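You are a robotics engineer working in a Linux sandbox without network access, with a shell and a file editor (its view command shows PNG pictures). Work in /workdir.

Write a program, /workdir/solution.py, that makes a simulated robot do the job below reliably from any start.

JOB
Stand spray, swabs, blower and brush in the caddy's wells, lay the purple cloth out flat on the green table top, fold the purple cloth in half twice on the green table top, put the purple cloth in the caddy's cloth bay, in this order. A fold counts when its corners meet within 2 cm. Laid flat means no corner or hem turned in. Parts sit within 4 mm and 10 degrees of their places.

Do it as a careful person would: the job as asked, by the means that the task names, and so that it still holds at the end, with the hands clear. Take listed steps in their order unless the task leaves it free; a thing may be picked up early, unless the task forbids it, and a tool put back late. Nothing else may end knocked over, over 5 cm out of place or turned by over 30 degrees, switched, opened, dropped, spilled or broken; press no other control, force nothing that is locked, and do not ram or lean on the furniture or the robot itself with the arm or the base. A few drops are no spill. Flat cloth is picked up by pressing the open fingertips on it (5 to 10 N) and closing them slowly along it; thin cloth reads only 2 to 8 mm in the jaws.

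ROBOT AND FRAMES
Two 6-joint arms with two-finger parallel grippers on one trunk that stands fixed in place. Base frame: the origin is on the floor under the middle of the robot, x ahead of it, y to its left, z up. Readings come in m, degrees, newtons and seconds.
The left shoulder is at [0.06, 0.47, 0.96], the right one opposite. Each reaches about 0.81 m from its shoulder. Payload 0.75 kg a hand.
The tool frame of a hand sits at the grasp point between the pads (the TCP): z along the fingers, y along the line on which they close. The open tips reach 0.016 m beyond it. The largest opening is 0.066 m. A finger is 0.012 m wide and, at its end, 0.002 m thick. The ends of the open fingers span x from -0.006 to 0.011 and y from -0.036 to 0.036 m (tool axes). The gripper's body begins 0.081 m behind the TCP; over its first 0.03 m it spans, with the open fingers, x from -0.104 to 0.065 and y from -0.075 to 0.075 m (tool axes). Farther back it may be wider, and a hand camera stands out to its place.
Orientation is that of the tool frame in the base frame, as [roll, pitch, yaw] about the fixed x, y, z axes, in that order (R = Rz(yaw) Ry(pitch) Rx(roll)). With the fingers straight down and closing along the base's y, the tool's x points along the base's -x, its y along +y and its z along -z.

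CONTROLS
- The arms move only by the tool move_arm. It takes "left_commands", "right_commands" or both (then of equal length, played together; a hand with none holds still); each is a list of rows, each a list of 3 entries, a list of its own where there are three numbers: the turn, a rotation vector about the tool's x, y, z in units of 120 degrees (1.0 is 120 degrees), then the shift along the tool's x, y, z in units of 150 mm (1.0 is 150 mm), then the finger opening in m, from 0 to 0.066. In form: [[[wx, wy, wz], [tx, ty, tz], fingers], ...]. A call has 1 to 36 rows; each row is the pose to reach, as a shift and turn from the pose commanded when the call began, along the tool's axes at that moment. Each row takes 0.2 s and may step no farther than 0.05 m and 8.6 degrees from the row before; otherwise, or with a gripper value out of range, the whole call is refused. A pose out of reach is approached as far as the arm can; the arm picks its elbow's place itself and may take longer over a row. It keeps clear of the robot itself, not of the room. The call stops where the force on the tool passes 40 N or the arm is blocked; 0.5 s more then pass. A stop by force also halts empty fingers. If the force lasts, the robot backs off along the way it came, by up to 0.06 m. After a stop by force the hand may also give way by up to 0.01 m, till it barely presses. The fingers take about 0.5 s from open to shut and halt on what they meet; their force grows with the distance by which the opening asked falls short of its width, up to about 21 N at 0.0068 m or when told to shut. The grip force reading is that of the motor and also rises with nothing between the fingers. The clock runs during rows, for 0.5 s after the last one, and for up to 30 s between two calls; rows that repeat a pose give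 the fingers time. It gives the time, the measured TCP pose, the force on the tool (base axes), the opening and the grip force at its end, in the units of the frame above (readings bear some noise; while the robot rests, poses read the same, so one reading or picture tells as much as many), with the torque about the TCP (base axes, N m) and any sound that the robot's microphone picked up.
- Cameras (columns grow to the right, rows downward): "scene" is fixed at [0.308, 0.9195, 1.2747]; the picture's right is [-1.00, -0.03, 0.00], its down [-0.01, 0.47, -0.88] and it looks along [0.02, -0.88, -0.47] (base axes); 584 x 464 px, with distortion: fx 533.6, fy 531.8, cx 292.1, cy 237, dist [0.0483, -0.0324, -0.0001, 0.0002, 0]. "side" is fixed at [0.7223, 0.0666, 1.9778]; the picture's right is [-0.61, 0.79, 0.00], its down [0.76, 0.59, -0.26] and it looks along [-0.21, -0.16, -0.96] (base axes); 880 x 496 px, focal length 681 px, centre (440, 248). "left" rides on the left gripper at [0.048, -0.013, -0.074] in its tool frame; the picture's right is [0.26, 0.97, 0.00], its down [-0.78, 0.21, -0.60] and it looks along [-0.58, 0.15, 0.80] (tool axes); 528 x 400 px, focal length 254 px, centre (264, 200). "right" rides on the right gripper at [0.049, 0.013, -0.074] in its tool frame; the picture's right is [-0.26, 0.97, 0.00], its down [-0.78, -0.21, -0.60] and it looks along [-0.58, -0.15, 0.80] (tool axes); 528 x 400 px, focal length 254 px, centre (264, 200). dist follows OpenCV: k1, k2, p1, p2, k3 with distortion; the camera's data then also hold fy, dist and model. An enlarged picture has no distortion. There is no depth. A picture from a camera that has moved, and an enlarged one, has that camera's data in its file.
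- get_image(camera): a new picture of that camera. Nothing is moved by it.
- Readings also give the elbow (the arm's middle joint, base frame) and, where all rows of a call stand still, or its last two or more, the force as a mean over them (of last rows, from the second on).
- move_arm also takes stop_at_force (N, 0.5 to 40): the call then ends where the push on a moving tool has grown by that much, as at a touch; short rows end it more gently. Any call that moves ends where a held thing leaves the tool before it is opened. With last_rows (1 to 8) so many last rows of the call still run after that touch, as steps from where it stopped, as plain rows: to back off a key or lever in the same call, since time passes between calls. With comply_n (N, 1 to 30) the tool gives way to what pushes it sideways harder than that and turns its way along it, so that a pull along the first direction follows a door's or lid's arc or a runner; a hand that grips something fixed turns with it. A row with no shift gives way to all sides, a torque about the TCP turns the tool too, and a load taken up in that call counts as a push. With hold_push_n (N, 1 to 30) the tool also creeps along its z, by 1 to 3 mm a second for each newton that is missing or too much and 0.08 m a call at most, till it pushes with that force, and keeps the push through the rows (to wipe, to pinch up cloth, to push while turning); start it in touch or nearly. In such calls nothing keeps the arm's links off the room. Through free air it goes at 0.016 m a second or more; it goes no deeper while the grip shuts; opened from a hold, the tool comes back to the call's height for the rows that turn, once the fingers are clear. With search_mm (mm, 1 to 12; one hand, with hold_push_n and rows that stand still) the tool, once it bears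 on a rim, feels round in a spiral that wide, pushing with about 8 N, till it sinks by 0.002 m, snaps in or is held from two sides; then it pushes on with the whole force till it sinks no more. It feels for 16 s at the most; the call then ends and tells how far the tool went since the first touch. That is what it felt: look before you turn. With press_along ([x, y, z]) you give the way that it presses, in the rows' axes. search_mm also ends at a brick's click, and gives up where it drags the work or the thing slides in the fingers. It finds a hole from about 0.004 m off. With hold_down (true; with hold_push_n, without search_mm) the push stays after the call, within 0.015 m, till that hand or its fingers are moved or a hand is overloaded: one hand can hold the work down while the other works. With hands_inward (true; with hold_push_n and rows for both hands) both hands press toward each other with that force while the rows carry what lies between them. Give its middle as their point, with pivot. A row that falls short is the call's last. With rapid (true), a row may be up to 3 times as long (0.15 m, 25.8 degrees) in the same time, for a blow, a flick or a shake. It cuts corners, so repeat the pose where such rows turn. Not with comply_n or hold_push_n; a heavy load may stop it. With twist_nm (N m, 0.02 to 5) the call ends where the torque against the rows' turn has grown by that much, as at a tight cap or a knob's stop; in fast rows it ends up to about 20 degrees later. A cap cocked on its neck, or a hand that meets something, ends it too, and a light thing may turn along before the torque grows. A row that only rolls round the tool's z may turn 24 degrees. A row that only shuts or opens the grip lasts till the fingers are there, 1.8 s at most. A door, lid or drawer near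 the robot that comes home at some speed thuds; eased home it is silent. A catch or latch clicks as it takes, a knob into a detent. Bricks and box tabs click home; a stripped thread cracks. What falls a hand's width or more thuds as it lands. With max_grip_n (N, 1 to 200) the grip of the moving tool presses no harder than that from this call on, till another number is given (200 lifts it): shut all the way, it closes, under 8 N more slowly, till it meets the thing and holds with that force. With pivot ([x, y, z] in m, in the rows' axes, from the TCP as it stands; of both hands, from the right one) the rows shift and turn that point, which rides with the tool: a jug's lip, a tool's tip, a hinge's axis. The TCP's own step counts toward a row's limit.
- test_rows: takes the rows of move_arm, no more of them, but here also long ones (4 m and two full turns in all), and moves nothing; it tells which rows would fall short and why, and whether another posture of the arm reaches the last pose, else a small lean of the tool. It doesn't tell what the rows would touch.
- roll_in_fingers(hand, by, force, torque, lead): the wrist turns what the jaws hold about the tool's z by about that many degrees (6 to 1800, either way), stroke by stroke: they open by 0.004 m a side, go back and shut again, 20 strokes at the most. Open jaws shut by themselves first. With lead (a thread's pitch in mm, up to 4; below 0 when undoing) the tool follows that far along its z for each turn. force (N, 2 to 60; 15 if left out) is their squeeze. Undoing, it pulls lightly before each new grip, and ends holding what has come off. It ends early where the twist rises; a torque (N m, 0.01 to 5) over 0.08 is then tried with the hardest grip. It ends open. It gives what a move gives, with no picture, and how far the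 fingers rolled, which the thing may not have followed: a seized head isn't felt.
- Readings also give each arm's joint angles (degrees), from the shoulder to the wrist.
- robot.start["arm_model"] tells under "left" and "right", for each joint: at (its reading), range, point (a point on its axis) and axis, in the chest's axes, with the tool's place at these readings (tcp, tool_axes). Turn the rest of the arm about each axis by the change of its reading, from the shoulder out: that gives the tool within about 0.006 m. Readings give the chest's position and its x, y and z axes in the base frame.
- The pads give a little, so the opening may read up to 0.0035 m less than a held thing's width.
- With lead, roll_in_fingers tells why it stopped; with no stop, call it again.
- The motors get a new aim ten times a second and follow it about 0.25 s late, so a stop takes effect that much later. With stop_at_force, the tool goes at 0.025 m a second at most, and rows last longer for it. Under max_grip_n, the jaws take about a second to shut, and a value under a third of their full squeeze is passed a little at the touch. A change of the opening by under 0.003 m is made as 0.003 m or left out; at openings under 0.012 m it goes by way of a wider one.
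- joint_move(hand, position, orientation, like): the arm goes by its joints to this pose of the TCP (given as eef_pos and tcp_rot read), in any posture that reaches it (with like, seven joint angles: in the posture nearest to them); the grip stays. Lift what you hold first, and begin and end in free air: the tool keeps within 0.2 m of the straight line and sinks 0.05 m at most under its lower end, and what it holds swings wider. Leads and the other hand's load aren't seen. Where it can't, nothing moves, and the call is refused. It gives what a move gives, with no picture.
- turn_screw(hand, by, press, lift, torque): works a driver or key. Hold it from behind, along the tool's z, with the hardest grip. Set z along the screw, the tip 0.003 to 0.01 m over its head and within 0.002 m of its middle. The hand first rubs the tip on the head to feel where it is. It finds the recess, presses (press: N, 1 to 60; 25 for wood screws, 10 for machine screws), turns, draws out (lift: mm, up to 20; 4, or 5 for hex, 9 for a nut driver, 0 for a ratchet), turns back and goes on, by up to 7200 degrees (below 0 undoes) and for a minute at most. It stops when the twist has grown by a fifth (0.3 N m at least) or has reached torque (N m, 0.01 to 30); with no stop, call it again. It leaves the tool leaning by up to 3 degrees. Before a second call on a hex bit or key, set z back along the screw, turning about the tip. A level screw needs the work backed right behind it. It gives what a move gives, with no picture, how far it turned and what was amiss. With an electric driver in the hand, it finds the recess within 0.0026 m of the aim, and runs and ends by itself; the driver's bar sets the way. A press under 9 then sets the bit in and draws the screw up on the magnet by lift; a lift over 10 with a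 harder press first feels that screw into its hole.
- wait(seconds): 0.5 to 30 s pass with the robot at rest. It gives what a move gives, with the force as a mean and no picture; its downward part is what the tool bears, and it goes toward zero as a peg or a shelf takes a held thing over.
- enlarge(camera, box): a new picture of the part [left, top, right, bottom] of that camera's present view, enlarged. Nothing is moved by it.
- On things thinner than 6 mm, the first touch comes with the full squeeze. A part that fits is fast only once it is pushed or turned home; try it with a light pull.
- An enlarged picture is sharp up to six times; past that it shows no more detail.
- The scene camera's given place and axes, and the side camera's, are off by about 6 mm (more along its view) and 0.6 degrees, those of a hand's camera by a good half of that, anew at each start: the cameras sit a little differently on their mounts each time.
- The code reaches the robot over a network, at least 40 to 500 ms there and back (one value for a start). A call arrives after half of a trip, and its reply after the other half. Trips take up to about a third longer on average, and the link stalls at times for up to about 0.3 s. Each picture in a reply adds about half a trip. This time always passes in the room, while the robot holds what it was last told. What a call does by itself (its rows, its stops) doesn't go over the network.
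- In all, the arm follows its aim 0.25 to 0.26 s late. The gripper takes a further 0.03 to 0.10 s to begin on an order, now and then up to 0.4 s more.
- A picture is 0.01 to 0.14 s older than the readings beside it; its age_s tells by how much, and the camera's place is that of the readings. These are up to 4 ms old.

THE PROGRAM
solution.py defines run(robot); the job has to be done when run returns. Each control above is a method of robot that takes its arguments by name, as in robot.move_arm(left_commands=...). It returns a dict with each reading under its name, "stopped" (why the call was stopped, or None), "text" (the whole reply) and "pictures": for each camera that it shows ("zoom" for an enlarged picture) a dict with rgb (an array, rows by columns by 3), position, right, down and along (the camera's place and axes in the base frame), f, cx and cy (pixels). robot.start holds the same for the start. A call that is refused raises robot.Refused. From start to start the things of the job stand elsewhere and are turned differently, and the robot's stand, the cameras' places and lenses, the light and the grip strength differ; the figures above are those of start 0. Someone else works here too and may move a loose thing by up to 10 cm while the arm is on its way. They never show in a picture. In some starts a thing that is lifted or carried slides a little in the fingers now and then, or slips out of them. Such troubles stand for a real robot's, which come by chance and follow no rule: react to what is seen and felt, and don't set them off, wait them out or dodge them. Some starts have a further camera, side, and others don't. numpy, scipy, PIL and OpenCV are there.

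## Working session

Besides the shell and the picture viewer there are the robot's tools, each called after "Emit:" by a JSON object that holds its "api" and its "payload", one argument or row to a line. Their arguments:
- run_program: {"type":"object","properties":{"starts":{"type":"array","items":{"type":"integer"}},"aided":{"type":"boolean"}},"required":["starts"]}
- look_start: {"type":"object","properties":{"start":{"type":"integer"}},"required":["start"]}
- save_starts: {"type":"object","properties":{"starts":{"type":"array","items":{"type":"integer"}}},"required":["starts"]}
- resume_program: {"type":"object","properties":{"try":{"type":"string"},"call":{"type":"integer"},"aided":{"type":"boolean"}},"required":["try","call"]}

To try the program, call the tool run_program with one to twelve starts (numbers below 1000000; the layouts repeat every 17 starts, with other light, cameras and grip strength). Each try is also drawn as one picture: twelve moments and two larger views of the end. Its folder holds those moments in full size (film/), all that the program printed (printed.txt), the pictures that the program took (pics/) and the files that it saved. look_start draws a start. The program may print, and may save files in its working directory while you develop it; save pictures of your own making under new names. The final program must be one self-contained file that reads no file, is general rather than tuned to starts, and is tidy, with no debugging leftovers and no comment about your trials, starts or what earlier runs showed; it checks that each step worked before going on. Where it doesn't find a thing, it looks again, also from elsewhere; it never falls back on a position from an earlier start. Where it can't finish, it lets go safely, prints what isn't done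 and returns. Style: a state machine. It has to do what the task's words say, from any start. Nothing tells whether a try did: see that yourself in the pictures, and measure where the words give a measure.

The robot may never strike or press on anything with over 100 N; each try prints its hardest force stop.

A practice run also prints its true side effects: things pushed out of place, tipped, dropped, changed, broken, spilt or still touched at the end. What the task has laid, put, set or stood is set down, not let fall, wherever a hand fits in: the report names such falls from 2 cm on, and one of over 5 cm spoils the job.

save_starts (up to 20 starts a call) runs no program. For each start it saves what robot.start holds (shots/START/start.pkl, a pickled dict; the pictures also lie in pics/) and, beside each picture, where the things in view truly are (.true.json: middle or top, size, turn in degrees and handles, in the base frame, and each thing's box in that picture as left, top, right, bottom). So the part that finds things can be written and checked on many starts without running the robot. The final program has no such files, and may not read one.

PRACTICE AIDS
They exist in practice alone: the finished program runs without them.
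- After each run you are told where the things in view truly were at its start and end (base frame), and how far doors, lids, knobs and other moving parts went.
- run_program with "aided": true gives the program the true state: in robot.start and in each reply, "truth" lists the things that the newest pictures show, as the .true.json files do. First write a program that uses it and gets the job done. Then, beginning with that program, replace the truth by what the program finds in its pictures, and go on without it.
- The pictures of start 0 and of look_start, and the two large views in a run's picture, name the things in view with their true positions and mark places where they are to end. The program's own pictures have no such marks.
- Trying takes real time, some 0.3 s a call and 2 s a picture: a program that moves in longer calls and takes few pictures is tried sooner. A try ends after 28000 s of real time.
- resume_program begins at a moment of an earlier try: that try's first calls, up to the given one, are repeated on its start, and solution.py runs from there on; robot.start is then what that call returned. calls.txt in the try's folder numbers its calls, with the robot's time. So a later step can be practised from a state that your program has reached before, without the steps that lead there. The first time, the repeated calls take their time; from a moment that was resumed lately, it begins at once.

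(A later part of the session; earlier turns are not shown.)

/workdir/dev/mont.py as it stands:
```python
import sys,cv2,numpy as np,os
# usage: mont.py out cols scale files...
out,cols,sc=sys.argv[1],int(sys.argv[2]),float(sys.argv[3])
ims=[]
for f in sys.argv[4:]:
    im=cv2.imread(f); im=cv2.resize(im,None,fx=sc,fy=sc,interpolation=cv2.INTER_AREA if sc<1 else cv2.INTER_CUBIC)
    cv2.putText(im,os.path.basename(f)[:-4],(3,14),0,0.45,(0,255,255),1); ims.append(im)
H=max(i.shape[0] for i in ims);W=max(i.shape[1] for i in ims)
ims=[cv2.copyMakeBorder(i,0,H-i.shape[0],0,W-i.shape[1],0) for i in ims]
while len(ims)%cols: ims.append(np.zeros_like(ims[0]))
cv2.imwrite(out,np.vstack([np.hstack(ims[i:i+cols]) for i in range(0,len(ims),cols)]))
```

View /workdir/dev/m.png

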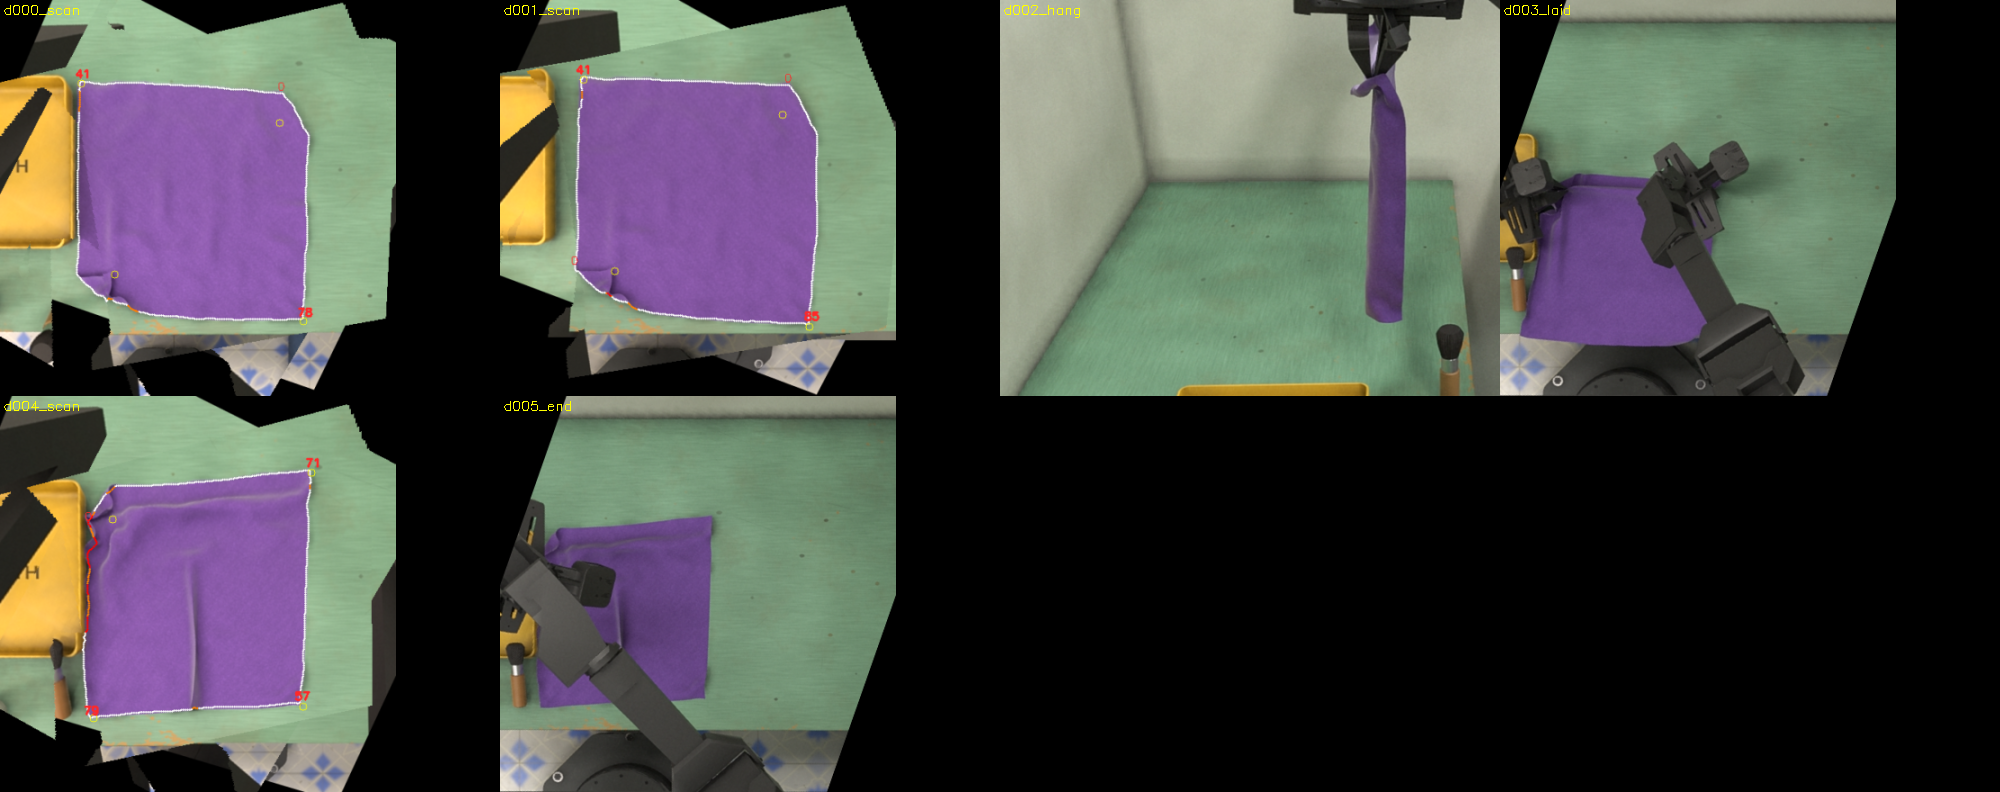

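```bash
cd /workdir && for r in 036 037 038 039 040 041; do echo "== $r"; awk '/^def run\(robot\)/{f=1} f' runs/${r}_start3/solution.py | cut -c1-260; cat runs/${r}_start3/printed.txt | cut -c1-220; done; cat dev/off.py dev/fake.py dev/t_spread.py
```

```text
== 036
def run(robot):
    robot=Spy(robot); site=dev_site(robot); H=ClothHands(site); S=Spreader(H); F=Folder(S); rig=site.rig
    H.middle=np.array([.45,-.14]); site.use('left')
    R=hand_axes(-30,0); site.travel('left',tip_pose([.306,.041,.88],R),opening=.05); site.move('left',tip_pose([.306,.041,.775],R),step=.02); rig.set_fingers({'left':0},rows=2)
    site.travel('left',tip_pose([.5,.27,.81],R),height=.95); rig.set_fingers({'left':OPEN}); rig.go('left',tip_pose([.5,.27,.95],R))
    out=direction(145)
    for k in range(2):
        DEV.snap('iron'); T=tcorners(site)[1]
        if T[0]<.325 and T[1]>-.005: break
        H.smooth(T[:2]-(.018 if k==0 else .04)*out,out)
    fp=H.scan(); T=tcorners(site)[:,:2]
    def edge(fp,p,way): 
        pts=fp.outline[abs((fp.outline-p)@[way[1],-way[0]])<.002]; return pts[(pts@way).argmax()]
    a=edge(fp,(T[1]+T[2])/2,np.array([0,1.])); b=edge(fp,T[0]+(.152,0),np.array([0,-1.])); print('mid',a,b)
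    F.take(a-(0,.015),b,0); F.draw_down(S.home+(.035,-.0),0,np.array([0,1.]))
    fp=H.scan(); T=tcorners(site)[:,:2]
    m=np.array([(T[1,0]+T[0,0])/2,fp.middle[1]]); a=edge(fp,m,np.array([0,1.])); b=edge(fp,m,np.array([0,-1.])); print('mid',a,b,DEV.calls)
    F.take(a,b,-90); F.draw_down(S.home+(.02,-.02),-90,np.array([-1.,0]))
    fp=H.scan()
    print('END',DEV.calls)
  snap 0 iron [[0.295, -0.285, 0.747], [0.358, -0.031, 0.751], [0.615, 0.014, 0.741], [0.562, -0.253, 0.741]] 0.93 0.759 {}
  snap 1 iron [[0.294, -0.285, 0.746], [0.309, 0.01, 0.758], [0.615, 0.014, 0.741], [0.562, -0.253, 0.741]] 0.94 0.758 {}
   scan d002 area 1.02  open 0.94 [[291, -282, 6], [307, 13, 18], [613, 16, 1], [559, -251, 1]]
mid [0.4612 0.0239] [ 0.4421 -0.2857]
   pinch left [ 0.46  -0.007] yaw -94 lean 20 0.0017
   pinch right [ 0.443 -0.27 ] yaw -94 lean 0 0.0019
  snap 3 up [[0.41, -0.293, 0.772], [0.425, -0.003, 0.769], [0.468, 0.019, 0.762], [0.425, -0.269, 0.781]] 0.09 0.924 {}
  snap 4 hang [[0.614, -0.267, 0.774], [0.322, -0.262, 0.789], [0.301, -0.224, 0.778], [0.588, -0.253, 0.78]] 0.12 0.931 {}
  snap 5 down [[0.636, -0.151, 0.757], [0.337, -0.163, 0.766], [0.314, -0.161, 0.744], [0.622, -0.147, 0.755]] 0.47 0.786 {}
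   scan d006 area 0.53  open 0.5 [[633, -149, 17], [334, -161, 25], [312, -159, 4], [619, -145, 15]]
mid [ 0.4853 -0.0058] [ 0.482  -0.1608] 52
   pinch left [ 0.485 -0.022] yaw -91 lean 30 0.0017
   pinch right [ 0.482 -0.145] yaw -91 lean 10 0.008
  snap 7 up [[0.498, -0.157, 0.788], [0.445, -0.162, 0.782], [0.435, -0.104, 0.741], [0.534, -0.065, 0.743]] 0.13 0.926 {}
  snap 8 hang [[0.542, -0.174, 0.801], [0.488, -0.191, 0.795], [0.458, -0.055, 0.741], [0.546, -0.049, 0.741]] 0.11 0.94 {}
  snap 9 down [[0.445, -0.187, 0.758], [0.419, -0.144, 0.741], [0.409, -0.057, 0.74], [0.501, -0.016, 0.749]] 0.29 0.787 {}
   scan d010 area 0.33  open 0.31 [[442, -184, 19], [416, -141, 1], [406, -54, 1], [499, -14, 10]]
END 80
== 037
def run(robot):
    robot=Spy(robot); site=dev_site(robot); H=ClothHands(site); S=Spreader(H); F=Folder(S); rig=site.rig
    test(H,'a',.48,-.135,.04,8,3)
    test(H,'b',.56,-.13,.06,8,6)
    test(H,'c',.40,-.135,.04,4,6)
    print('END',DEV.calls)
a 0.04 8 3 [(0.0042, 5.4, 6.8), (0.0042, 4.9), (0.0015, 31.1), (0.0015, 30.8, np.float64(0.056))]
  snap 3 a [[0.587, -0.19, 0.745], [0.365, -0.188, 0.756], [0.319, -0.166, 0.744], [0.614, -0.153, 0.756]] 0.48 0.773 {}
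b 0.06 8 6 [(0.003, 9.3, 7.3), (0.003, 9.0), (0.003, 8.9), (0.003, 8.9, np.float64(0.052))]
  snap 7 b [[0.588, -0.18, 0.741], [0.394, -0.196, 0.76], [0.35, -0.179, 0.744], [0.565, -0.13, 0.74]] 0.42 0.775 {}
c 0.04 4 6 [(0.0021, 31.0, 2.7), (0.0021, 31.3), (0.0021, 31.0), (0.0021, 31.4, np.float64(0.064))]
  snap 11 c [[0.593, -0.189, 0.746], [0.405, -0.199, 0.761], [0.368, -0.17, 0.744], [0.561, -0.133, 0.74]] 0.38 0.777 {}
END 47
== 038
def run(robot):
    robot=Spy(robot); site=dev_site(robot); H=ClothHands(site); S=Spreader(H); F=Folder(S); rig=site.rig
    pinch2(H,'right',.476,-.138,90,30,.05,4,6)
    pinch2(H,'left',.479,-.022,-90,30,.05,4,6)
    F.draw_down(S.home+(.02,-.02),-90,np.array([-1.,0])); DEV.snap('end')
    print('END',DEV.calls)
right 0.05 4 6 False [(0.0089, 26.9, 2.5, [-4.1, -2.1, 7.9]), (0.0087, 27.0, np.float64(0.017))]
left 0.05 4 6 False [(0.0017, 27.8, 3.0, [2.3, -1.1, 6.8]), (0.0017, 28.5, np.float64(0.013))]
  snap 0 up [[0.507, -0.151, 0.77], [0.454, -0.171, 0.789], [0.419, -0.079, 0.741], [0.54, -0.033, 0.743]] 0.14 0.921 {}
   w [(0.0017, 28.4), (0.0087, 26.9)]
  snap 1 hang [[0.554, -0.171, 0.784], [0.505, -0.202, 0.799], [0.48, -0.069, 0.741], [0.547, -0.026, 0.741]] 0.14 0.935 {}
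  snap 2 down [[0.465, -0.172, 0.75], [0.402, -0.164, 0.741], [0.425, -0.073, 0.741], [0.492, -0.019, 0.756]] 0.3 0.788 {}
  snap 3 end [[0.465, -0.172, 0.75], [0.402, -0.164, 0.741], [0.425, -0.073, 0.741], [0.495, -0.019, 0.75]] 0.31 0.785 {}
END 22
== 039
def run(robot):
    robot=Spy(robot); site=dev_site(robot); H=ClothHands(site); S=Spreader(H); F=Folder(S); rig=site.rig; arm=site.arms['right']
    pinch2(H,'right',.476,-.128,90,0,.064,8,6,True)
    for up in (0,.04,.05,.07):
        if up: H.rise('right',up)
        DEV.save('up',site.look('right').rgb*1.4); DEV.snap('up','scene'); ws(site)
    print('END',DEV.calls)
right 0.064 8 6 True [(0.0044, 5.3, 7.6, [2.3, 3.1, 12.3]), (0.0025, 31.4, np.float64(0.009))]
  snap 1 up [[0.597, -0.177, 0.758], [0.363, -0.184, 0.759], [0.336, -0.177, 0.744], [0.596, -0.168, 0.75]] 0.44 0.775 {}
   w [(0.0659, 0.0), (0.0025, 31.4)]
  snap 3 up [[0.574, -0.189, 0.757], [0.368, -0.188, 0.758], [0.335, -0.178, 0.744], [0.575, -0.18, 0.749]] 0.42 0.812 {}
   w [(0.0659, 0.0), (0.0025, 30.9)]
  snap 5 up [[0.529, -0.199, 0.748], [0.414, -0.201, 0.751], [0.381, -0.193, 0.744], [0.527, -0.188, 0.742]] 0.31 0.862 {}
   w [(0.0659, 0.1), (0.0025, 30.8)]
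  snap 7 up [[0.5, -0.175, 0.782], [0.423, -0.185, 0.803], [0.458, -0.2, 0.761], [0.479, -0.169, 0.783]] 0.11 0.933 {}
   w [(0.0659, 0.0), (0.0025, 31.1)]
END 17
== 040
def run(robot):
    robot=Spy(robot); site=dev_site(robot); H=ClothHands(site); S=Spreader(H); F=Folder(S); rig=site.rig
    pinch2(H,'right',.476,-.135,-90,0,.064,8,4,True)
    pinch2(H,'left',.479,-.028,-90,40,.064,8,4,True)
    F.draw_down(S.home+(.03,-.02),-90,np.array([-1.,0])); DEV.snap('end')
    fp=H.scan(); print('CALL',DEV.calls)
    a=edge(fp,fp.middle+(0,.05),(-1,0)); b=edge(fp,fp.middle-(0,.05),(-1,0)); print(a,b)
    regrasp(H,'right',b,90,36); regrasp(H,'left',a,-90,36)
    F.draw_down(site.caddy.pose.point([-.07,-.064+.05,0])[:2],-90,np.array([-1.,0])); site.park('right'); site.park('left'); DEV.snap('bay',centre=[.5,.1,.74],half=.2)
    print('END',DEV.calls)
right 0.064 8 4 True [(0.0025, 31.5, 5.2, [-3.0, -1.5, 9.8]), (0.0025, 30.6, np.float64(0.009))]
left 0.064 8 4 True [(0.0087, 8.7, 6.7, [-3.0, 3.3, 7.0]), (0.0086, 7.4, np.float64(0.009))]
  snap 0 up [[0.498, -0.152, 0.79], [0.406, -0.135, 0.816], [0.442, -0.157, 0.764], [0.484, -0.148, 0.799]] 0.08 0.939 {}
   w [(0.0086, 7.6), (0.0025, 31.1)]
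  snap 1 hang [[0.564, -0.156, 0.801], [0.49, -0.182, 0.809], [0.522, -0.172, 0.768], [0.551, -0.156, 0.803]] 0.08 0.951 {}
  snap 2 down [[0.461, -0.16, 0.763], [0.394, -0.149, 0.74], [0.483, -0.173, 0.741], [0.457, -0.162, 0.758]] 0.24 0.785 {}
  snap 3 end [[0.458, -0.159, 0.765], [0.394, -0.151, 0.74], [0.485, -0.173, 0.741], [0.456, -0.16, 0.761]] 0.28 0.772 {}
   scan d004 area 0.29  open 0.28 [[455, -156, 25], [391, -148, 0], [482, -170, 1], [453, -157, 21]]
CALL 30
[ 0.3044 -0.0551] [ 0.3069 -0.1504]
tips z [np.float64(0.0108), np.float64(0.0047)] [np.float64(0.348), np.float64(0.299)]
   w [(0.0659, 0.0), (0.0029, 4.1)]
tips z [np.float64(0.0047), np.float64(0.0108)] [np.float64(0.296), np.float64(0.346)]
   w [(0.0047, 3.4), (0.0029, 3.4)]
  snap 9 up [[0.358, -0.141, 0.788], [0.297, -0.168, 0.797], [0.324, -0.151, 0.75], [0.351, -0.145, 0.787]] 0.08 0.929 {}
   w [(0.0047, 3.6), (0.0029, 3.4)]
  snap 10 hang [[0.677, 0.098, 0.795], [0.617, 0.072, 0.8], [0.639, 0.089, 0.755], [0.67, 0.096, 0.794]] 0.09 0.932 {}
  snap 11 down [[0.556, 0.092, 0.77], [0.562, 0.058, 0.75], [0.589, 0.086, 0.745], [0.557, 0.09, 0.764]] 0.24 0.784 {}
  snap 12 bay [[0.56, 0.094, 0.77], [0.567, 0.061, 0.749], [0.593, 0.089, 0.745], [0.561, 0.092, 0.765]] 0.27 0.771 {}
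END 57
== 041
def run(robot):
    robot=Spy(robot); site=dev_site(robot); H=ClothHands(site); S=Spreader(H); F=Folder(S); rig=site.rig
    DEV.snap('start'); T=tcorners(site)[:,:2]
    out=direction(-135); H.smooth(T[2]-.055*out,out); DEV.snap('iron')
    H.smooth(T[2]-.03*out,out); DEV.snap('iron')
    out=direction(-45); H.smooth(T[0]-.045*out,out); DEV.snap('iron'); T=tcorners(site)[:,:2]
    x=T[:,0].mean(); print('mid',x)
    pinch2(H,'right',x,-.133,-90,0,.064,8,4,True); DEV.snap('r'); print(site.arms['right'].pose.tip)
    pinch2(H,'left',x+.003,-.028,-90,40,.064,8,4,True); DEV.snap('l'); print(site.arms['left'].pose.tip)
    F.draw_down(S.home+(.03,-.02),-90,np.array([-1.,0])); site.park('right'); DEV.snap('end',centre=[.4,-.1,.74],half=.16)
    print('END',DEV.calls)
  snap 0 start [[0.636, -0.151, 0.757], [0.337, -0.164, 0.765], [0.315, -0.162, 0.744], [0.622, -0.147, 0.755]] 0.5 0.765 {}
  snap 1 iron [[0.636, -0.151, 0.757], [0.335, -0.169, 0.759], [0.317, -0.162, 0.743], [0.622, -0.147, 0.755]] 0.5 0.759 {}
  snap 2 iron [[0.636, -0.151, 0.757], [0.335, -0.17, 0.75], [0.32, -0.159, 0.742], [0.622, -0.147, 0.755]] 0.5 0.759 {}
  snap 3 iron [[0.635, -0.15, 0.747], [0.335, -0.17, 0.75], [0.32, -0.159, 0.742], [0.624, -0.146, 0.741]] 0.5 0.754 {}
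mid 0.47589818657271543
right 0.064 8 4 True [(0.0068, 6.7, 7.0, [-3.9, -4.1, 11.0]), (0.0027, 30.9, np.float64(0.01))]
  snap 4 r [[0.599, -0.184, 0.746], [0.372, -0.192, 0.743], [0.352, -0.183, 0.742], [0.596, -0.174, 0.741]] 0.43 0.777 {}
[ 0.4719 -0.136   0.7502]
left 0.064 8 4 True [(0.007, 4.0, 7.1, [0.6, -0.2, 7.1]), (0.003, 31.2, np.float64(0.01))]
  snap 5 l [[0.601, -0.163, 0.747], [0.364, -0.175, 0.745], [0.347, -0.166, 0.742], [0.597, -0.158, 0.741]] 0.4 0.781 {}
[ 0.4756 -0.0279  0.7504]
  snap 6 up [[0.495, -0.161, 0.78], [0.444, -0.146, 0.805], [0.452, -0.149, 0.79], [0.491, -0.155, 0.802]] 0.1 0.935 {}
   w [(0.0023, 28.8), (0.0027, 31.3)]
  snap 7 hang [[0.554, -0.193, 0.799], [0.503, -0.177, 0.816], [0.509, -0.184, 0.803], [0.546, -0.183, 0.816]] 0.09 0.949 {}
  snap 8 down [[0.462, -0.169, 0.745], [0.373, -0.154, 0.745], [0.409, -0.165, 0.742], [0.448, -0.17, 0.741]] 0.21 0.785 {}
  snap 9 end [[0.466, -0.166, 0.747], [0.375, -0.155, 0.745], [0.411, -0.165, 0.743], [0.45, -0.169, 0.741]] 0.24 0.787 {}
END 45
"""offline helpers: from off import *; site=off_site('runs/X')"""
import sys,glob,pickle,os
sys.path.insert(0,'/workdir')
src='\n\n'.join(open(f).read() for f in sorted(glob.glob('/workdir/src/[a-z]_*.py')))+'\nSTATE=None\n'+open('/workdir/src/dev.py').read()
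open('/tmp/off_src.py','w').write(src)
exec(compile(src,'/tmp/off_src.py','exec'))
def off_site(path):
    S=pickle.load(open(path if path.endswith('.pkl') else path+'/state.pkl','rb'))
    for h in HANDS: S['start']['pictures'][h]['rgb']=np.zeros((400,528,3),'u1')
    class _R: start=S['start']
    rig=Rig(_R); site=Site(rig)
    for h,a in rig.arms.items():
        a.errors=S['errors'][h]; site.fingers[h]=np.unpackbits(S['fingers'][h])[:400*528].reshape(400,528)>0
    site.balance=S.get('balance',site.balance); site.caddy=Caddy(*S['caddy']); site.table=Table.__new__(Table); site.table.low,site.table.high=S['table']
    return site
def off_foot(files):
    views=[load_view(f) for f in files]
    rough=Footprint(views[:1],[.45,-.2],.42,cell=.003)
    reach=np.linalg.norm(rough.outline-rough.middle,axis=1).max()+.025
    return Footprint(views,rough.middle,reach+.02),views
from off import *
def fake(site,verbose=True):
    def send(rows,**o):
        for n,l in rows.items():
            a=site.arms[n]; a.aim,a.opening=l[-1]; a.read=a.aim; q=a.solve(a.correction(a.q)@a.aim,a.q); a.q=a.q if q is None else q; a.width=.0025 if a.opening==0 else a.opening
        if len(rows)>1 and verbose: print('send',{n:(len(l),site.arms[n].pose.tip.round(3).tolist(),round(lean_and_yaw(l[-1][0].R)[1]),round(np.degrees(norm(lean_and_yaw(l[-1][0].R)[0])))) for n,l in rows.items()})
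        return None
    site.rig.send=send; DEV.fixed={}
import sys; sys.path.insert(0,'/workdir/dev')
from fake import *
import time
def square(site,o,ang=0,S=.303):
    fp=Footprint.__new__(Footprint); c=o+np.array([S/2,-S/2]); half=.25
    fp.cell=.001; fp.origin=c-half; g=np.arange(500)*.001; P=np.stack(np.broadcast_arrays(fp.origin[0]+g[None],fp.origin[1]+g[:,None]),-1)-c
    fp.mask=(abs(P@direction(ang))<S/2)&(abs(P@direction(ang+90))<S/2); fp.layers=np.float32([fp.mask]*2); fp.seen=np.ones((2,500,500),bool); fp.pictures=[np.ones((500,500,3),'f')*100]*2
    contour=max(cv2.findContours(np.uint8(fp.mask),cv2.RETR_EXTERNAL,cv2.CHAIN_APPROX_NONE)[0],key=len); fp.outline=fp.evenly(fp.origin+contour[:,0]*.001); fp.middle=c; fp.found=True; fp.area=S*S; fp.known=fp.seen[0]
    return fp
def layout(k):
    site=off_site('/workdir/states/%d.pkl'%{14:12,6:12,1:4}.get(k,k))
    d={14:(-.05,0),6:(0,-.05),1:(0,-.05)}.get(k,(0,0))
    site.table.low=site.table.low+d; site.table.high=site.table.high+d; site.caddy=Caddy(*(site.caddy.place+[*d,0]))
    for n in SHAPES: site.things[n]=Thing(n,site.caddy.well(n,Caddy.FLOOR_Z))
    return site
if __name__=='__main__':
  for k in map(int,sys.argv[1:]):
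    site=layout(k); fake(site); H=ClothHands(site); S=Spreader(H); H.stretch=lambda:.28
    print('==== layout',k,site.table.low,site.caddy.place); t=time.time()
    try: S.open_out(square(site,np.array([S.edge+.02,S.lane+.011])))
    except Trouble as e: print('TROUBLE',e)
    print('cpu %.1f'%(time.time()-t))
```

```bash
cd /workdir && python3 dev/mont.py dev/m.png 5 0.8 runs/036_start3/d00[2-6]*.png runs/040_start3/d*.png
```

```text
(no output)
```

View /workdir/dev/m.png

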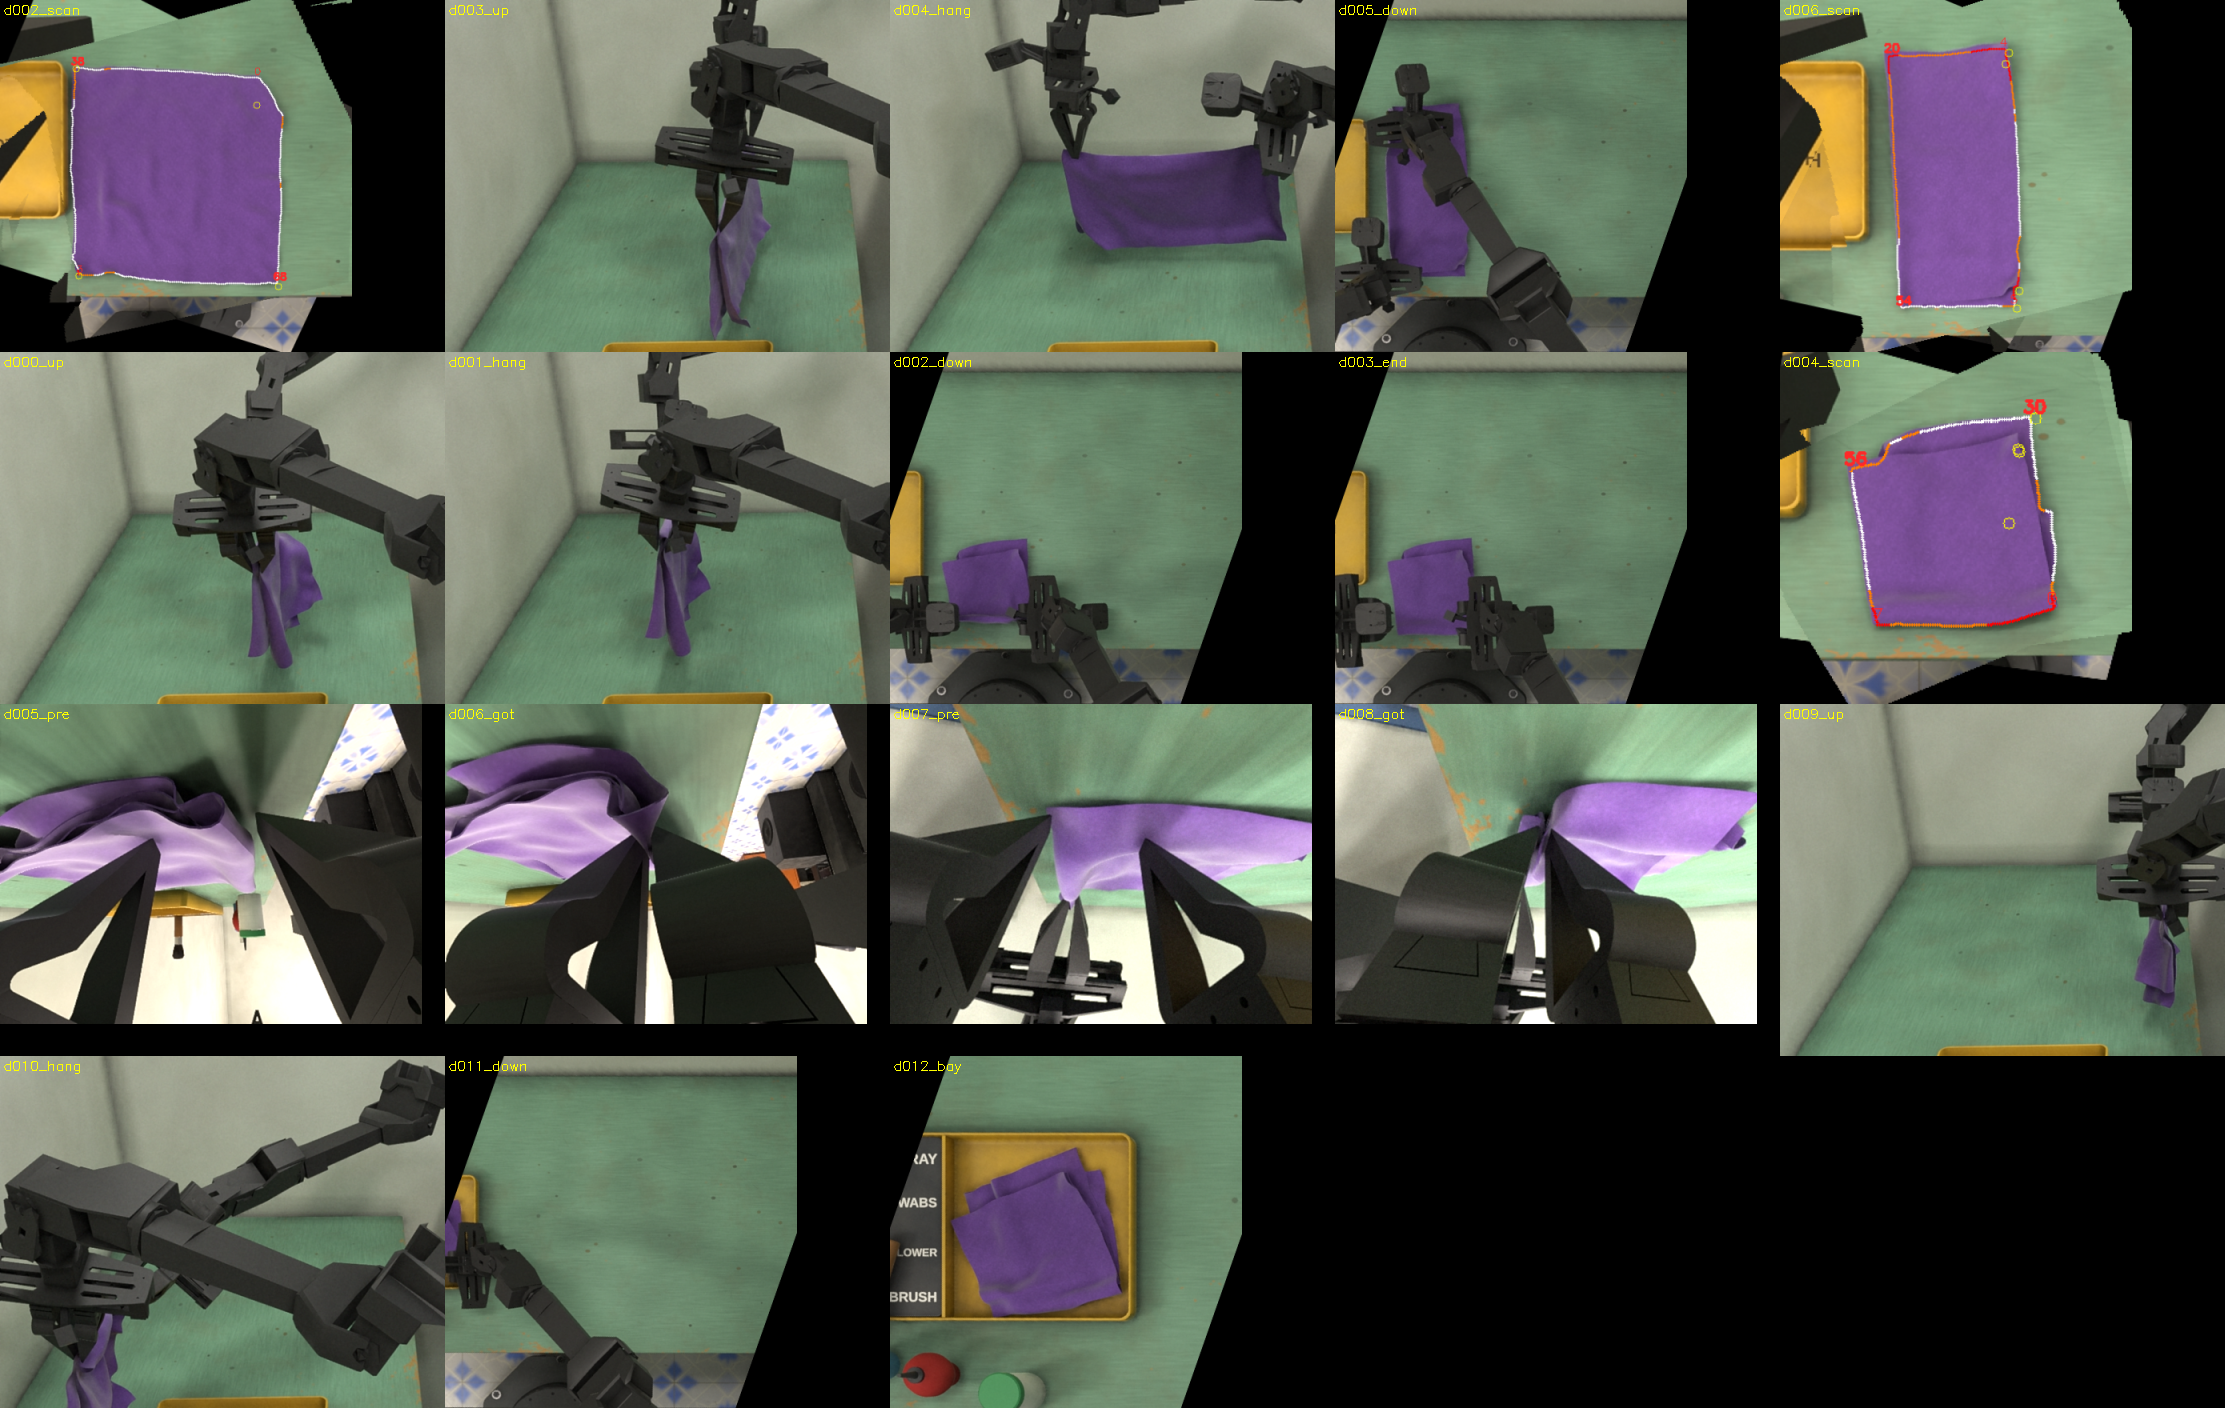

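```bash
cd /workdir && cat src/d_stock.py
```

```text
# ------------------------------------------------------------------ standing the things in their wells

class Stocker:
    """Finds the four things, picks them up and seats them."""

    GRIP_Z, BACK_OFF = 0.046, 0.1
    SLANTS = ((15, 0.34), (25, 0.36), (0, 0.34), (35, 0.42), (-15, 0.34))
    PAD = np.array([0.002, 0.0, 0.0])

    def __init__(self, site):
        self.site, self.rig, self.arms, self.things = site, site.rig, site.arms, site.things
        self.seated = []
        self.hand = self.held = None    # the hand that holds a thing, and the thing in that hand's frame
        self.looks = 0                  # how many pictures agree on how it is held

    # ---- looking

    def glance(self, target, asides=(0,)):
        """A slanting picture of a place on the table, by a hand that can get one; else None."""
        target = at(target, TABLE_Z + 0.03)
        for hand in [self.hand] if self.hand else HANDS if target[1] > -0.15 else HANDS[::-1]:
            for aside, (lean, distance) in itertools.product(asides, self.SLANTS):
                pose = self.site.viewpoint(hand, target, self.arms[hand].bearing(target) + aside, lean, distance)
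                if pose.p[0] > 0.15 and self.site.allows(hand, pose):
                    self.site.use(hand)
                    self.site.travel(hand, pose, opening=None if self.hand else OPEN)
                    self.site.views.append(self.site.look(hand))
                    return self.site.views[-1]
        return None

    def notice(self, view):
        """Takes note of the loose things that stand in a picture. Returns their names."""
        names = []
        for name in SHAPES:
            if name not in self.seated:
                known = self.things.get(name)
                thing = Evidence(name, [view]).standing(self.site.table, known and known.foot)
                if thing and (known is None or known.tilt < 1):
                    self.things[name] = thing
                    names.append(name)
        DEV.view("notice", view, caddy=self.site.caddy.place); DEV.things(self.site, names)  # DEV
        return names

    def lookouts(self):
        """Places to look at: first along the near edge, where most can be seen, then all over the table."""
        low, high = self.site.table.low, self.site.table.high
        ys = np.arange(high[1] - 0.1, low[1], -0.17)
        return ([(low[0] + 0.1, y) for y in ys[:4]] + [(low[0] + 0.28, y) for y in ys]
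                + [(low[0] + 0.1, y) for y in ys[4:]] + [(low[0] + 0.04, y - 0.08) for y in ys[:4]])

    def take_stock(self):
        for place in self.lookouts():
            view = self.glance(place)
            if view:
                self.notice(view)
            if len(self.things) == len(SHAPES):
                return

    def seek(self, name, near=None):
        """Looks for a thing until it is found, standing or lying."""
        places = self.lookouts()
        if near is not None:
            places = [near[:2]] + sorted(places, key=lambda place: norm(near[:2] - place))
        self.things.pop(name, None)
        for place in places:
            view = self.glance(place)
            if view is None:
                continue
            self.notice(view)
            guesses = list(filter(None, (self.things.pop(name, None), Evidence(name, [view]).lying(self.site.table))))
            if guesses:
                # from one side alone, a standing thing can look like a lying one
                view = self.glance(guesses[0].along(0.04), (60, -60, 40, -40, 20, -20, 0)) or view
                found = list(filter(None, map(Evidence(name, [view]).again, guesses)))
                DEV.view("seek", view, caddy=self.site.caddy.place); DEV.show("   seek", [(round(t.fit, 2), round(t.tilt)) for t in guesses], [(round(t.fit, 2), round(t.tilt)) for t in found])  # DEV
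                if found:
                    self.things[name] = max(found, key=lambda thing: thing.fit + 0.15 * (thing.tilt < 1))
                    return self.things[name]
        raise Trouble(f"the {name} was not found")

    def feel_and_see(self):
        """Looks at the held thing. Returns it as it is now, and the picture."""
        if self.arms[self.hand].width < 0.003:
            raise Trouble(f"the {self.held.name} is not in the hand")
        view = self.site.look(self.hand)
        hidden, view.hidden = view.hidden, np.zeros_like(view.hidden)
        found = Evidence(self.held.name, [view]).held(view.hand, self.held.moved(view.hand))
        if found.fit > 0.5 * Thing.SURE:
            now, ends = found.moved(view.hand.inverse()), np.array([0.0, 0.08])
            slid = np.linalg.norm(now.along(ends) - self.held.along(ends), axis=1).max() > 0.004
            self.looks = 1 if slid else self.looks + 1
            self.held = self.held.blended(now, 1 / min(self.looks, 4))
        thing = self.held.moved(view.hand)
        DEV.view("held", view, caddy=self.site.caddy.place, thing=(found.name, found.foot, found.axis))  # DEV
        DEV.show("   held", round(found.fit, 2), self.looks, (self.held.along(self.GRIP_Z) * 1e3).round(1), self.held.axis.round(3), view.width)  # DEV
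        view.hidden = hidden | ndimage.binary_dilation(thing.mask(view), iterations=2)
        return thing, view

    def follow_caddy(self, view, guess=None):
        """Notes how the caddy has shifted, and the seated things with it. Returns whether it was seen."""
        view = copy.copy(view)
        for name in self.things:
            view.hidden = view.hidden | ndimage.binary_dilation(self.things[name].mask(view), iterations=3)
        caddy = (guess or self.site.caddy).refit(view, [name for name in SHAPES if name not in self.seated])
        if caddy:
            self.site.caddy = caddy
            for name in self.seated:
                self.things[name] = Thing(name, caddy.well(name, Caddy.FLOOR_Z))
        return caddy is not None

    def find_caddy_again(self):
        was = self.site.caddy.pose.p
        for offset in ((0, 0.03), (-0.06, -0.06), (0, 0.12), (0.06, -0.1)):
            view = self.glance(was[:2] + offset)
            caddy = view and Caddy.search([view])
            if caddy and self.follow_caddy(view, caddy) and self.follow_caddy(view):
                DEV.show("   caddy again", self.site.caddy.place)  # DEV
                return
        raise Trouble("the caddy is not to be seen")

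    # ---- planning

    def room(self, pose, opening, but=None):
        skin = pose.point(hand_skin(opening))
        return min(self.site.room(skin, but), skin[:, 2].min() - TABLE_Z + 0.005)

    def backed_off(self, pose, by=BACK_OFF):
        return pose.shifted(-by * pose.R[:, 2])

    def within_reach(self, hand, pose):
        return self.site.allows(hand, pose.shifted(-0.008 * UP), pose.shifted(0.07 * UP), self.backed_off(pose))

    def upright_at(self, hand, held, foot):
        """The best pose in which the hand has the held thing upright at `foot`, or None."""
        opening, bearing, options = 2 * held.shape.r.max() + 0.01, self.arms[hand].bearing(foot), []
        for yaw in np.arange(-165, 166, 15):
            R = spin(bearing + yaw) @ swing(FINGERS_DOWN @ held.axis, UP) @ FINGERS_DOWN
            pose = Pose(foot - R @ held.foot, R)
            room = min(self.room(self.backed_off(pose, by).shifted(0.004 * UP), opening, held.name)
                       for by in (0, 0.03, 0.06))
            if room > 0.003:
                options.append(((yaw / 45) ** 2 + (max(0.014 - room, 0) / 0.004) ** 2, pose))
        options.sort(key=lambda option: option[0])
        return next((pose for _, pose in options if self.within_reach(hand, pose)), None)

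    def grasps(self, hand, thing):
        """The grasps of a thing that the hand has room and reach for, the best first."""
        point, options = thing.along(self.GRIP_Z), []
        bearing = self.arms[hand].bearing(point)
        if thing.tilt < 45:
            ways = [(((lean - 10) / 20) ** 2 + (yaw / 60) ** 2, hand_axes(bearing + yaw, lean))
                    for lean in (0, 10, 20, 30, 38) for yaw in np.arange(-105, 106, 15)]
        else:
            foot = heading(-thing.axis)
            ways = [(((lean - 40) / 6) ** 2 + (wrap(yaw - bearing) / 90) ** 2, hand_axes(yaw, lean, foot))
                    for lean in (46, 40, 34, 28, 15, 0, -15, -30) for yaw in (foot, foot + 180)]
        for cost, R in ways:
            pose = Pose(point - R @ self.PAD, R)
            too_low = TABLE_Z + 0.005 - pose.point(hand_skin(OPEN))[:, 2].min()
            pose = self.backed_off(pose, max(too_low, 0) / -R[2, 2])
            room = min(self.room(self.backed_off(pose, by), OPEN, thing.name) for by in (0, 0.03, 0.06, 0.1))
            if room > 0.006 and too_low < 0.014:
                options.append((cost + (max(0.025 - room, 0) / 0.008) ** 2, pose))
        options.sort(key=lambda option: option[0])
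        return (pose for _, pose in options if self.within_reach(hand, pose))

    def free_spots(self, name, near):
        """Bare places on the table that the left hand reaches with ease, the nearest first."""
        table, ring = self.site.table, np.r_[[[0, 0]], 0.045 * direction(np.arange(0, 360, 30)).T]
        xs, ys = (np.arange(low + 0.06, high - 0.06, 0.025) for low, high in zip(table.low, table.high))
        spots = np.array([(x, y) for x in xs for y in ys
                          if 0.3 < norm(self.arms["left"].shoulder[:2] - (x, y)) < 0.585])
        around = np.concatenate([spots[:, None] + ring, np.full((len(spots), len(ring), 1), TABLE_Z)], 2)
        bare = np.max([view.sample(is_green(view.rgb) & ~view.hidden, around) for view in self.site.views], 0) > 0.5
        rooms = {i: self.site.room(at(spots[i], TABLE_Z + 0.02)[None], name) for i in np.nonzero(bare.all(1))[0]}
        order = sorted(rooms, key=lambda i: norm(spots[i] - near[:2]) + 6 * max(0.1 - rooms[i], 0))
        return [at(spots[i], TABLE_Z) for i in order if rooms[i] > 0.045]

    def fit_to_seat(self, hand, held):
        """The pose in which the thing, held like this, is in its well; None if it cannot be put in so."""
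        if hand == "left" and -held.axis[2] > np.cos(np.radians(27)) and abs(held.along(self.GRIP_Z)[0]) < 0.024:
            return self.upright_at(hand, held, self.site.caddy.well(held.name, Caddy.FLOOR_Z))
        return None

    def fit_to_stand(self, hand, held, near):
        """The pose in which the thing, held like this, stands on a free spot; None if there is none."""
        if -held.axis[2] > np.cos(np.radians(64)):
            spots = [spot for spot in self.free_spots(held.name, near) if norm(spot - self.arms[hand].shoulder) < 0.78]
            return next(filter(None, (self.upright_at(hand, held, spot) for spot in spots[:24:2])), None)
        return None

    def fit_to_lay(self, hand, held, near):
        """The pose in which the thing lies on a free spot, its foot away from the left shoulder; or None."""
        level = swing(FINGERS_DOWN @ held.axis, at(FINGERS_DOWN @ held.axis, 0)) @ FINGERS_DOWN
        for spot in self.free_spots(held.name, near)[:24]:
            R = spin(self.arms["left"].bearing(spot) - heading(-level @ held.axis)) @ level
            pose = Pose(spot + UP * held.shape.radii[6] - R @ held.along(self.GRIP_Z), R)
            if self.site.room(pose.point(held.skin()), held.name) > 0.03 and self.within_reach(hand, pose):
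                return pose
        return None

    def plan_pick(self, thing):
        """A hand and a grasp: to seat the thing at once, else to stand it nearer, else to lay it better."""
        purposes = (self.fit_to_seat,
                    lambda hand, held: self.fit_to_stand(hand, held, thing.foot),
                    lambda hand, held: thing.tilt > 45 and self.fit_to_lay(hand, held, thing.foot))
        for purpose in purposes:
            for hand in HANDS:
                tried = set()
                for grasp in self.grasps(hand, thing):
                    held = thing.moved(grasp.inverse())
                    if round(held.axis[0], 1) not in tried and purpose(hand, held):
                        return hand, grasp
                    tried.add(round(held.axis[0], 1))
        raise Trouble(f"no hand can take the {thing.name}")

    # ---- handling

    def pick(self, hand, name, grasp):
        """Takes a thing with the planned grasp. Returns False if it has meanwhile gone from there."""
        site, arm, thing = self.site, self.arms[hand], self.things[name]
        site.use(hand)
        site.travel(hand, self.backed_off(grasp), opening=OPEN)
        view = site.look(hand)
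        self.notice(view)
        found = Evidence(name, [view]).again(thing)
        if found is None:
            return False
        grasp = grasp.shifted(at(found.along(self.GRIP_Z) - thing.along(self.GRIP_Z), 0))
        if min(self.room(self.backed_off(grasp, by), OPEN, name) for by in (0, 0.03, 0.06)) < 0.002:
            return False
        grip = grasp.local(found.along(self.GRIP_Z))
        arm.aim = arm.read
        site.move(hand, self.backed_off(grasp, 0.085), grasp, step=0.025)
        for corrections_left in (2, 1, 0):
            view = site.look(hand)
            found = Evidence(name, [view]).again(found)
            DEV.view("around", view, caddy=self.site.caddy.place); DEV.show("   around", found and (round(found.fit, 2), (view.hand.local(found.along(self.GRIP_Z)) * 1e3).round(1)))  # DEV
            if found is None:
                site.move(hand, self.backed_off(grasp), step=0.025)
                return False
            miss = found.along(self.GRIP_Z) - view.hand.point(grip)
            if norm(miss) < 0.003 or not corrections_left:
                break
            aim = self.rig.aimed(hand).shifted(miss)
            site.move(hand, self.backed_off(aim, 0.025), aim, step=0.025)
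        self.rig.set_fingers({hand: 0.0}, rows=3)
        held = found.moved(arm.pose.inverse())
        self.hand, self.held, self.looks = hand, Thing(name, held.foot * [1, 0, 1], held.axis * [1, 0, 1]), 1
        del self.things[name]
        self.feel_and_see()
        self.lift(0.025)
        return True

    def lift(self, height):
        """Raises the held thing until all of it is this high over the table, even if it slides meanwhile."""
        for _ in range(3):
            here = self.rig.aimed(self.hand)
            short = TABLE_Z + height - self.arms[self.hand].pose.point(self.held.skin())[:, 2].min()
            if short < 0.008:
                return
            self.site.move(self.hand, self.arms[self.hand].drawn_in(here.shifted(UP * short)), step=0.02)
            self.feel_and_see()

    def carry(self, goal):
        """Brings the hand over a pose, with its load no higher than it has to be."""
        hand, arm = self.hand, self.arms[self.hand]
        skin = np.r_[hand_skin(arm.width), self.held.skin()]

        def raised(pose, height):
            lowest = pose.point(self.held.skin())[:, 2].min()
            return arm.drawn_in(pose.shifted(UP * (TABLE_Z + height - lowest)))

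        for height in (0.03, 0.06, 0.09, 0.14):
            ends = raised(self.rig.aimed(hand), height), raised(goal, height)
            swept = [arm.between(*ends, share).point(skin) for share in np.linspace(0, 1, 25)]
            if min(min(self.site.room(points), points[:, 2].min() - TABLE_Z) for points in swept) > 0.02:
                break
        self.lift(height)
        self.site.move(hand, raised(goal, height), step=0.03)

    def aim_at(self, thing, foot):
        """Brings the held thing upright to `foot`; the last bit is always the same way down, against play."""
        upright = swing(thing.axis, UP) if thing.tilt > 1.5 else np.eye(3)
        here = self.rig.aimed(self.hand)
        pose = Pose(foot - upright @ thing.foot, upright) @ here
        way = [pose.shifted(by) for by in (0.02 * UP + 0.004 * pose.R[:, 1], 0.016 * UP, 0 * UP)]
        if thing.foot[2] < foot[2] + 0.004:
            way.insert(0, here.shifted(0.012 * UP))
        self.site.move(self.hand, *way, step=0.012)

    def press_down(self, depth):
        """Lets the hand sink by so much, or until it bears on something. Returns how far it sank."""
        arm = self.arms[self.hand]
        top = arm.pose.p[2]
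        for _ in range(4):
            was = arm.pose.p[2]
            self.rig.send({self.hand: [(arm.aim, 0.0)] * 14}, hold_push_n=3, press_along=(-UP @ arm.aim.R).tolist())
            if top - arm.pose.p[2] > depth or was - arm.pose.p[2] < 0.006:
                break
        return top - arm.pose.p[2]

    def seat(self):
        """Lowers the held thing into its well, watching both. Returns False if it has to be brought anew."""
        name, unseen, misses, aims = self.held.name, 0, 0, 0
        while misses < 5:
            thing, view = self.feel_and_see()
            unseen = 0 if self.follow_caddy(view) else unseen + 1
            well = self.site.caddy.well(name)
            aim = well + (0, 1.5, -1.5, 3, -3)[misses] * 0.001 * unit(at(well - view.pose.p, 0))
            miss, height = norm((thing.foot - aim)[:2]), thing.foot[2] - well[2]
            DEV.show("   seat", unseen, ((thing.foot - well) * 1e3).round(1), round(thing.tilt, 1), DEV.offset(name))  # DEV
            if unseen > 1 or thing.tilt > 12 or aims > 12:
                self.site.move(self.hand, self.rig.aimed(self.hand).shifted(0.04 * UP), step=0.02)
                if unseen:
                    self.find_caddy_again()
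                return False
            if height < 0.009 and thing.tilt < 3 and miss < 0.0008 + 0.00015 * aims:
                sank = self.press_down(height + 0.016)
                DEV.show("   pressed", round(sank * 1e3, 1), round((height - sank) * 1e3, 1), DEV.offset(name))  # DEV
                if height - sank < -0.011:
                    return True
                misses, aims = misses + 1, 0
                self.site.move(self.hand, self.rig.aimed(self.hand).shifted((0.025 + sank) * UP), step=0.012)
            else:
                self.aim_at(thing, aim + 0.004 * UP)
                aims += 1
        return False

    def set_down(self, goal):
        """Puts the held thing on the table, the hand at about this pose."""
        self.carry(goal)
        standing = abs((goal.R @ self.held.axis)[2]) > 0.8
        foot = goal.point(self.held.foot)
        for _ in range(3 if standing else 0):
            thing, _ = self.feel_and_see()
            if thing.tilt < 3 and thing.foot[2] < TABLE_Z + 0.012:
                break
            self.aim_at(thing, foot + 0.006 * UP)
        self.press_down(0.1)
        self.let_go()

    def let_go(self):
        hand, arm = self.hand, self.arms[self.hand]
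        thing = self.held.moved(arm.pose)
        self.rig.set_fingers({hand: 2 * thing.shape.r.max() + 0.012}, rows=3)
        self.hand = self.held = None
        self.things[thing.name] = thing
        self.site.move(hand, arm.drawn_in(self.backed_off(self.rig.aimed(hand), 0.115)), step=0.025)
        self.rig.set_fingers({hand: OPEN})
        arm.aim = arm.read

    def is_seated(self, name, view):
        """Whether the picture shows the thing upright on the floor of its well."""
        self.follow_caddy(view)
        floor = self.site.caddy.well(name, Caddy.FLOOR_Z)
        thing = Evidence(name, [view]).upright([floor[:2]], floor[2])
        DEV.view("seated", view, caddy=self.site.caddy.place); DEV.show("   seated?", round(thing.fit, 2), ((thing.along(0.06) - floor - 0.06 * UP) * 1e3).round(1), round(thing.tilt, 1), DEV.offset(name))  # DEV
        return thing.fit > 0.75 * Thing.SURE and norm((thing.foot - floor)[:2]) < 0.006
```

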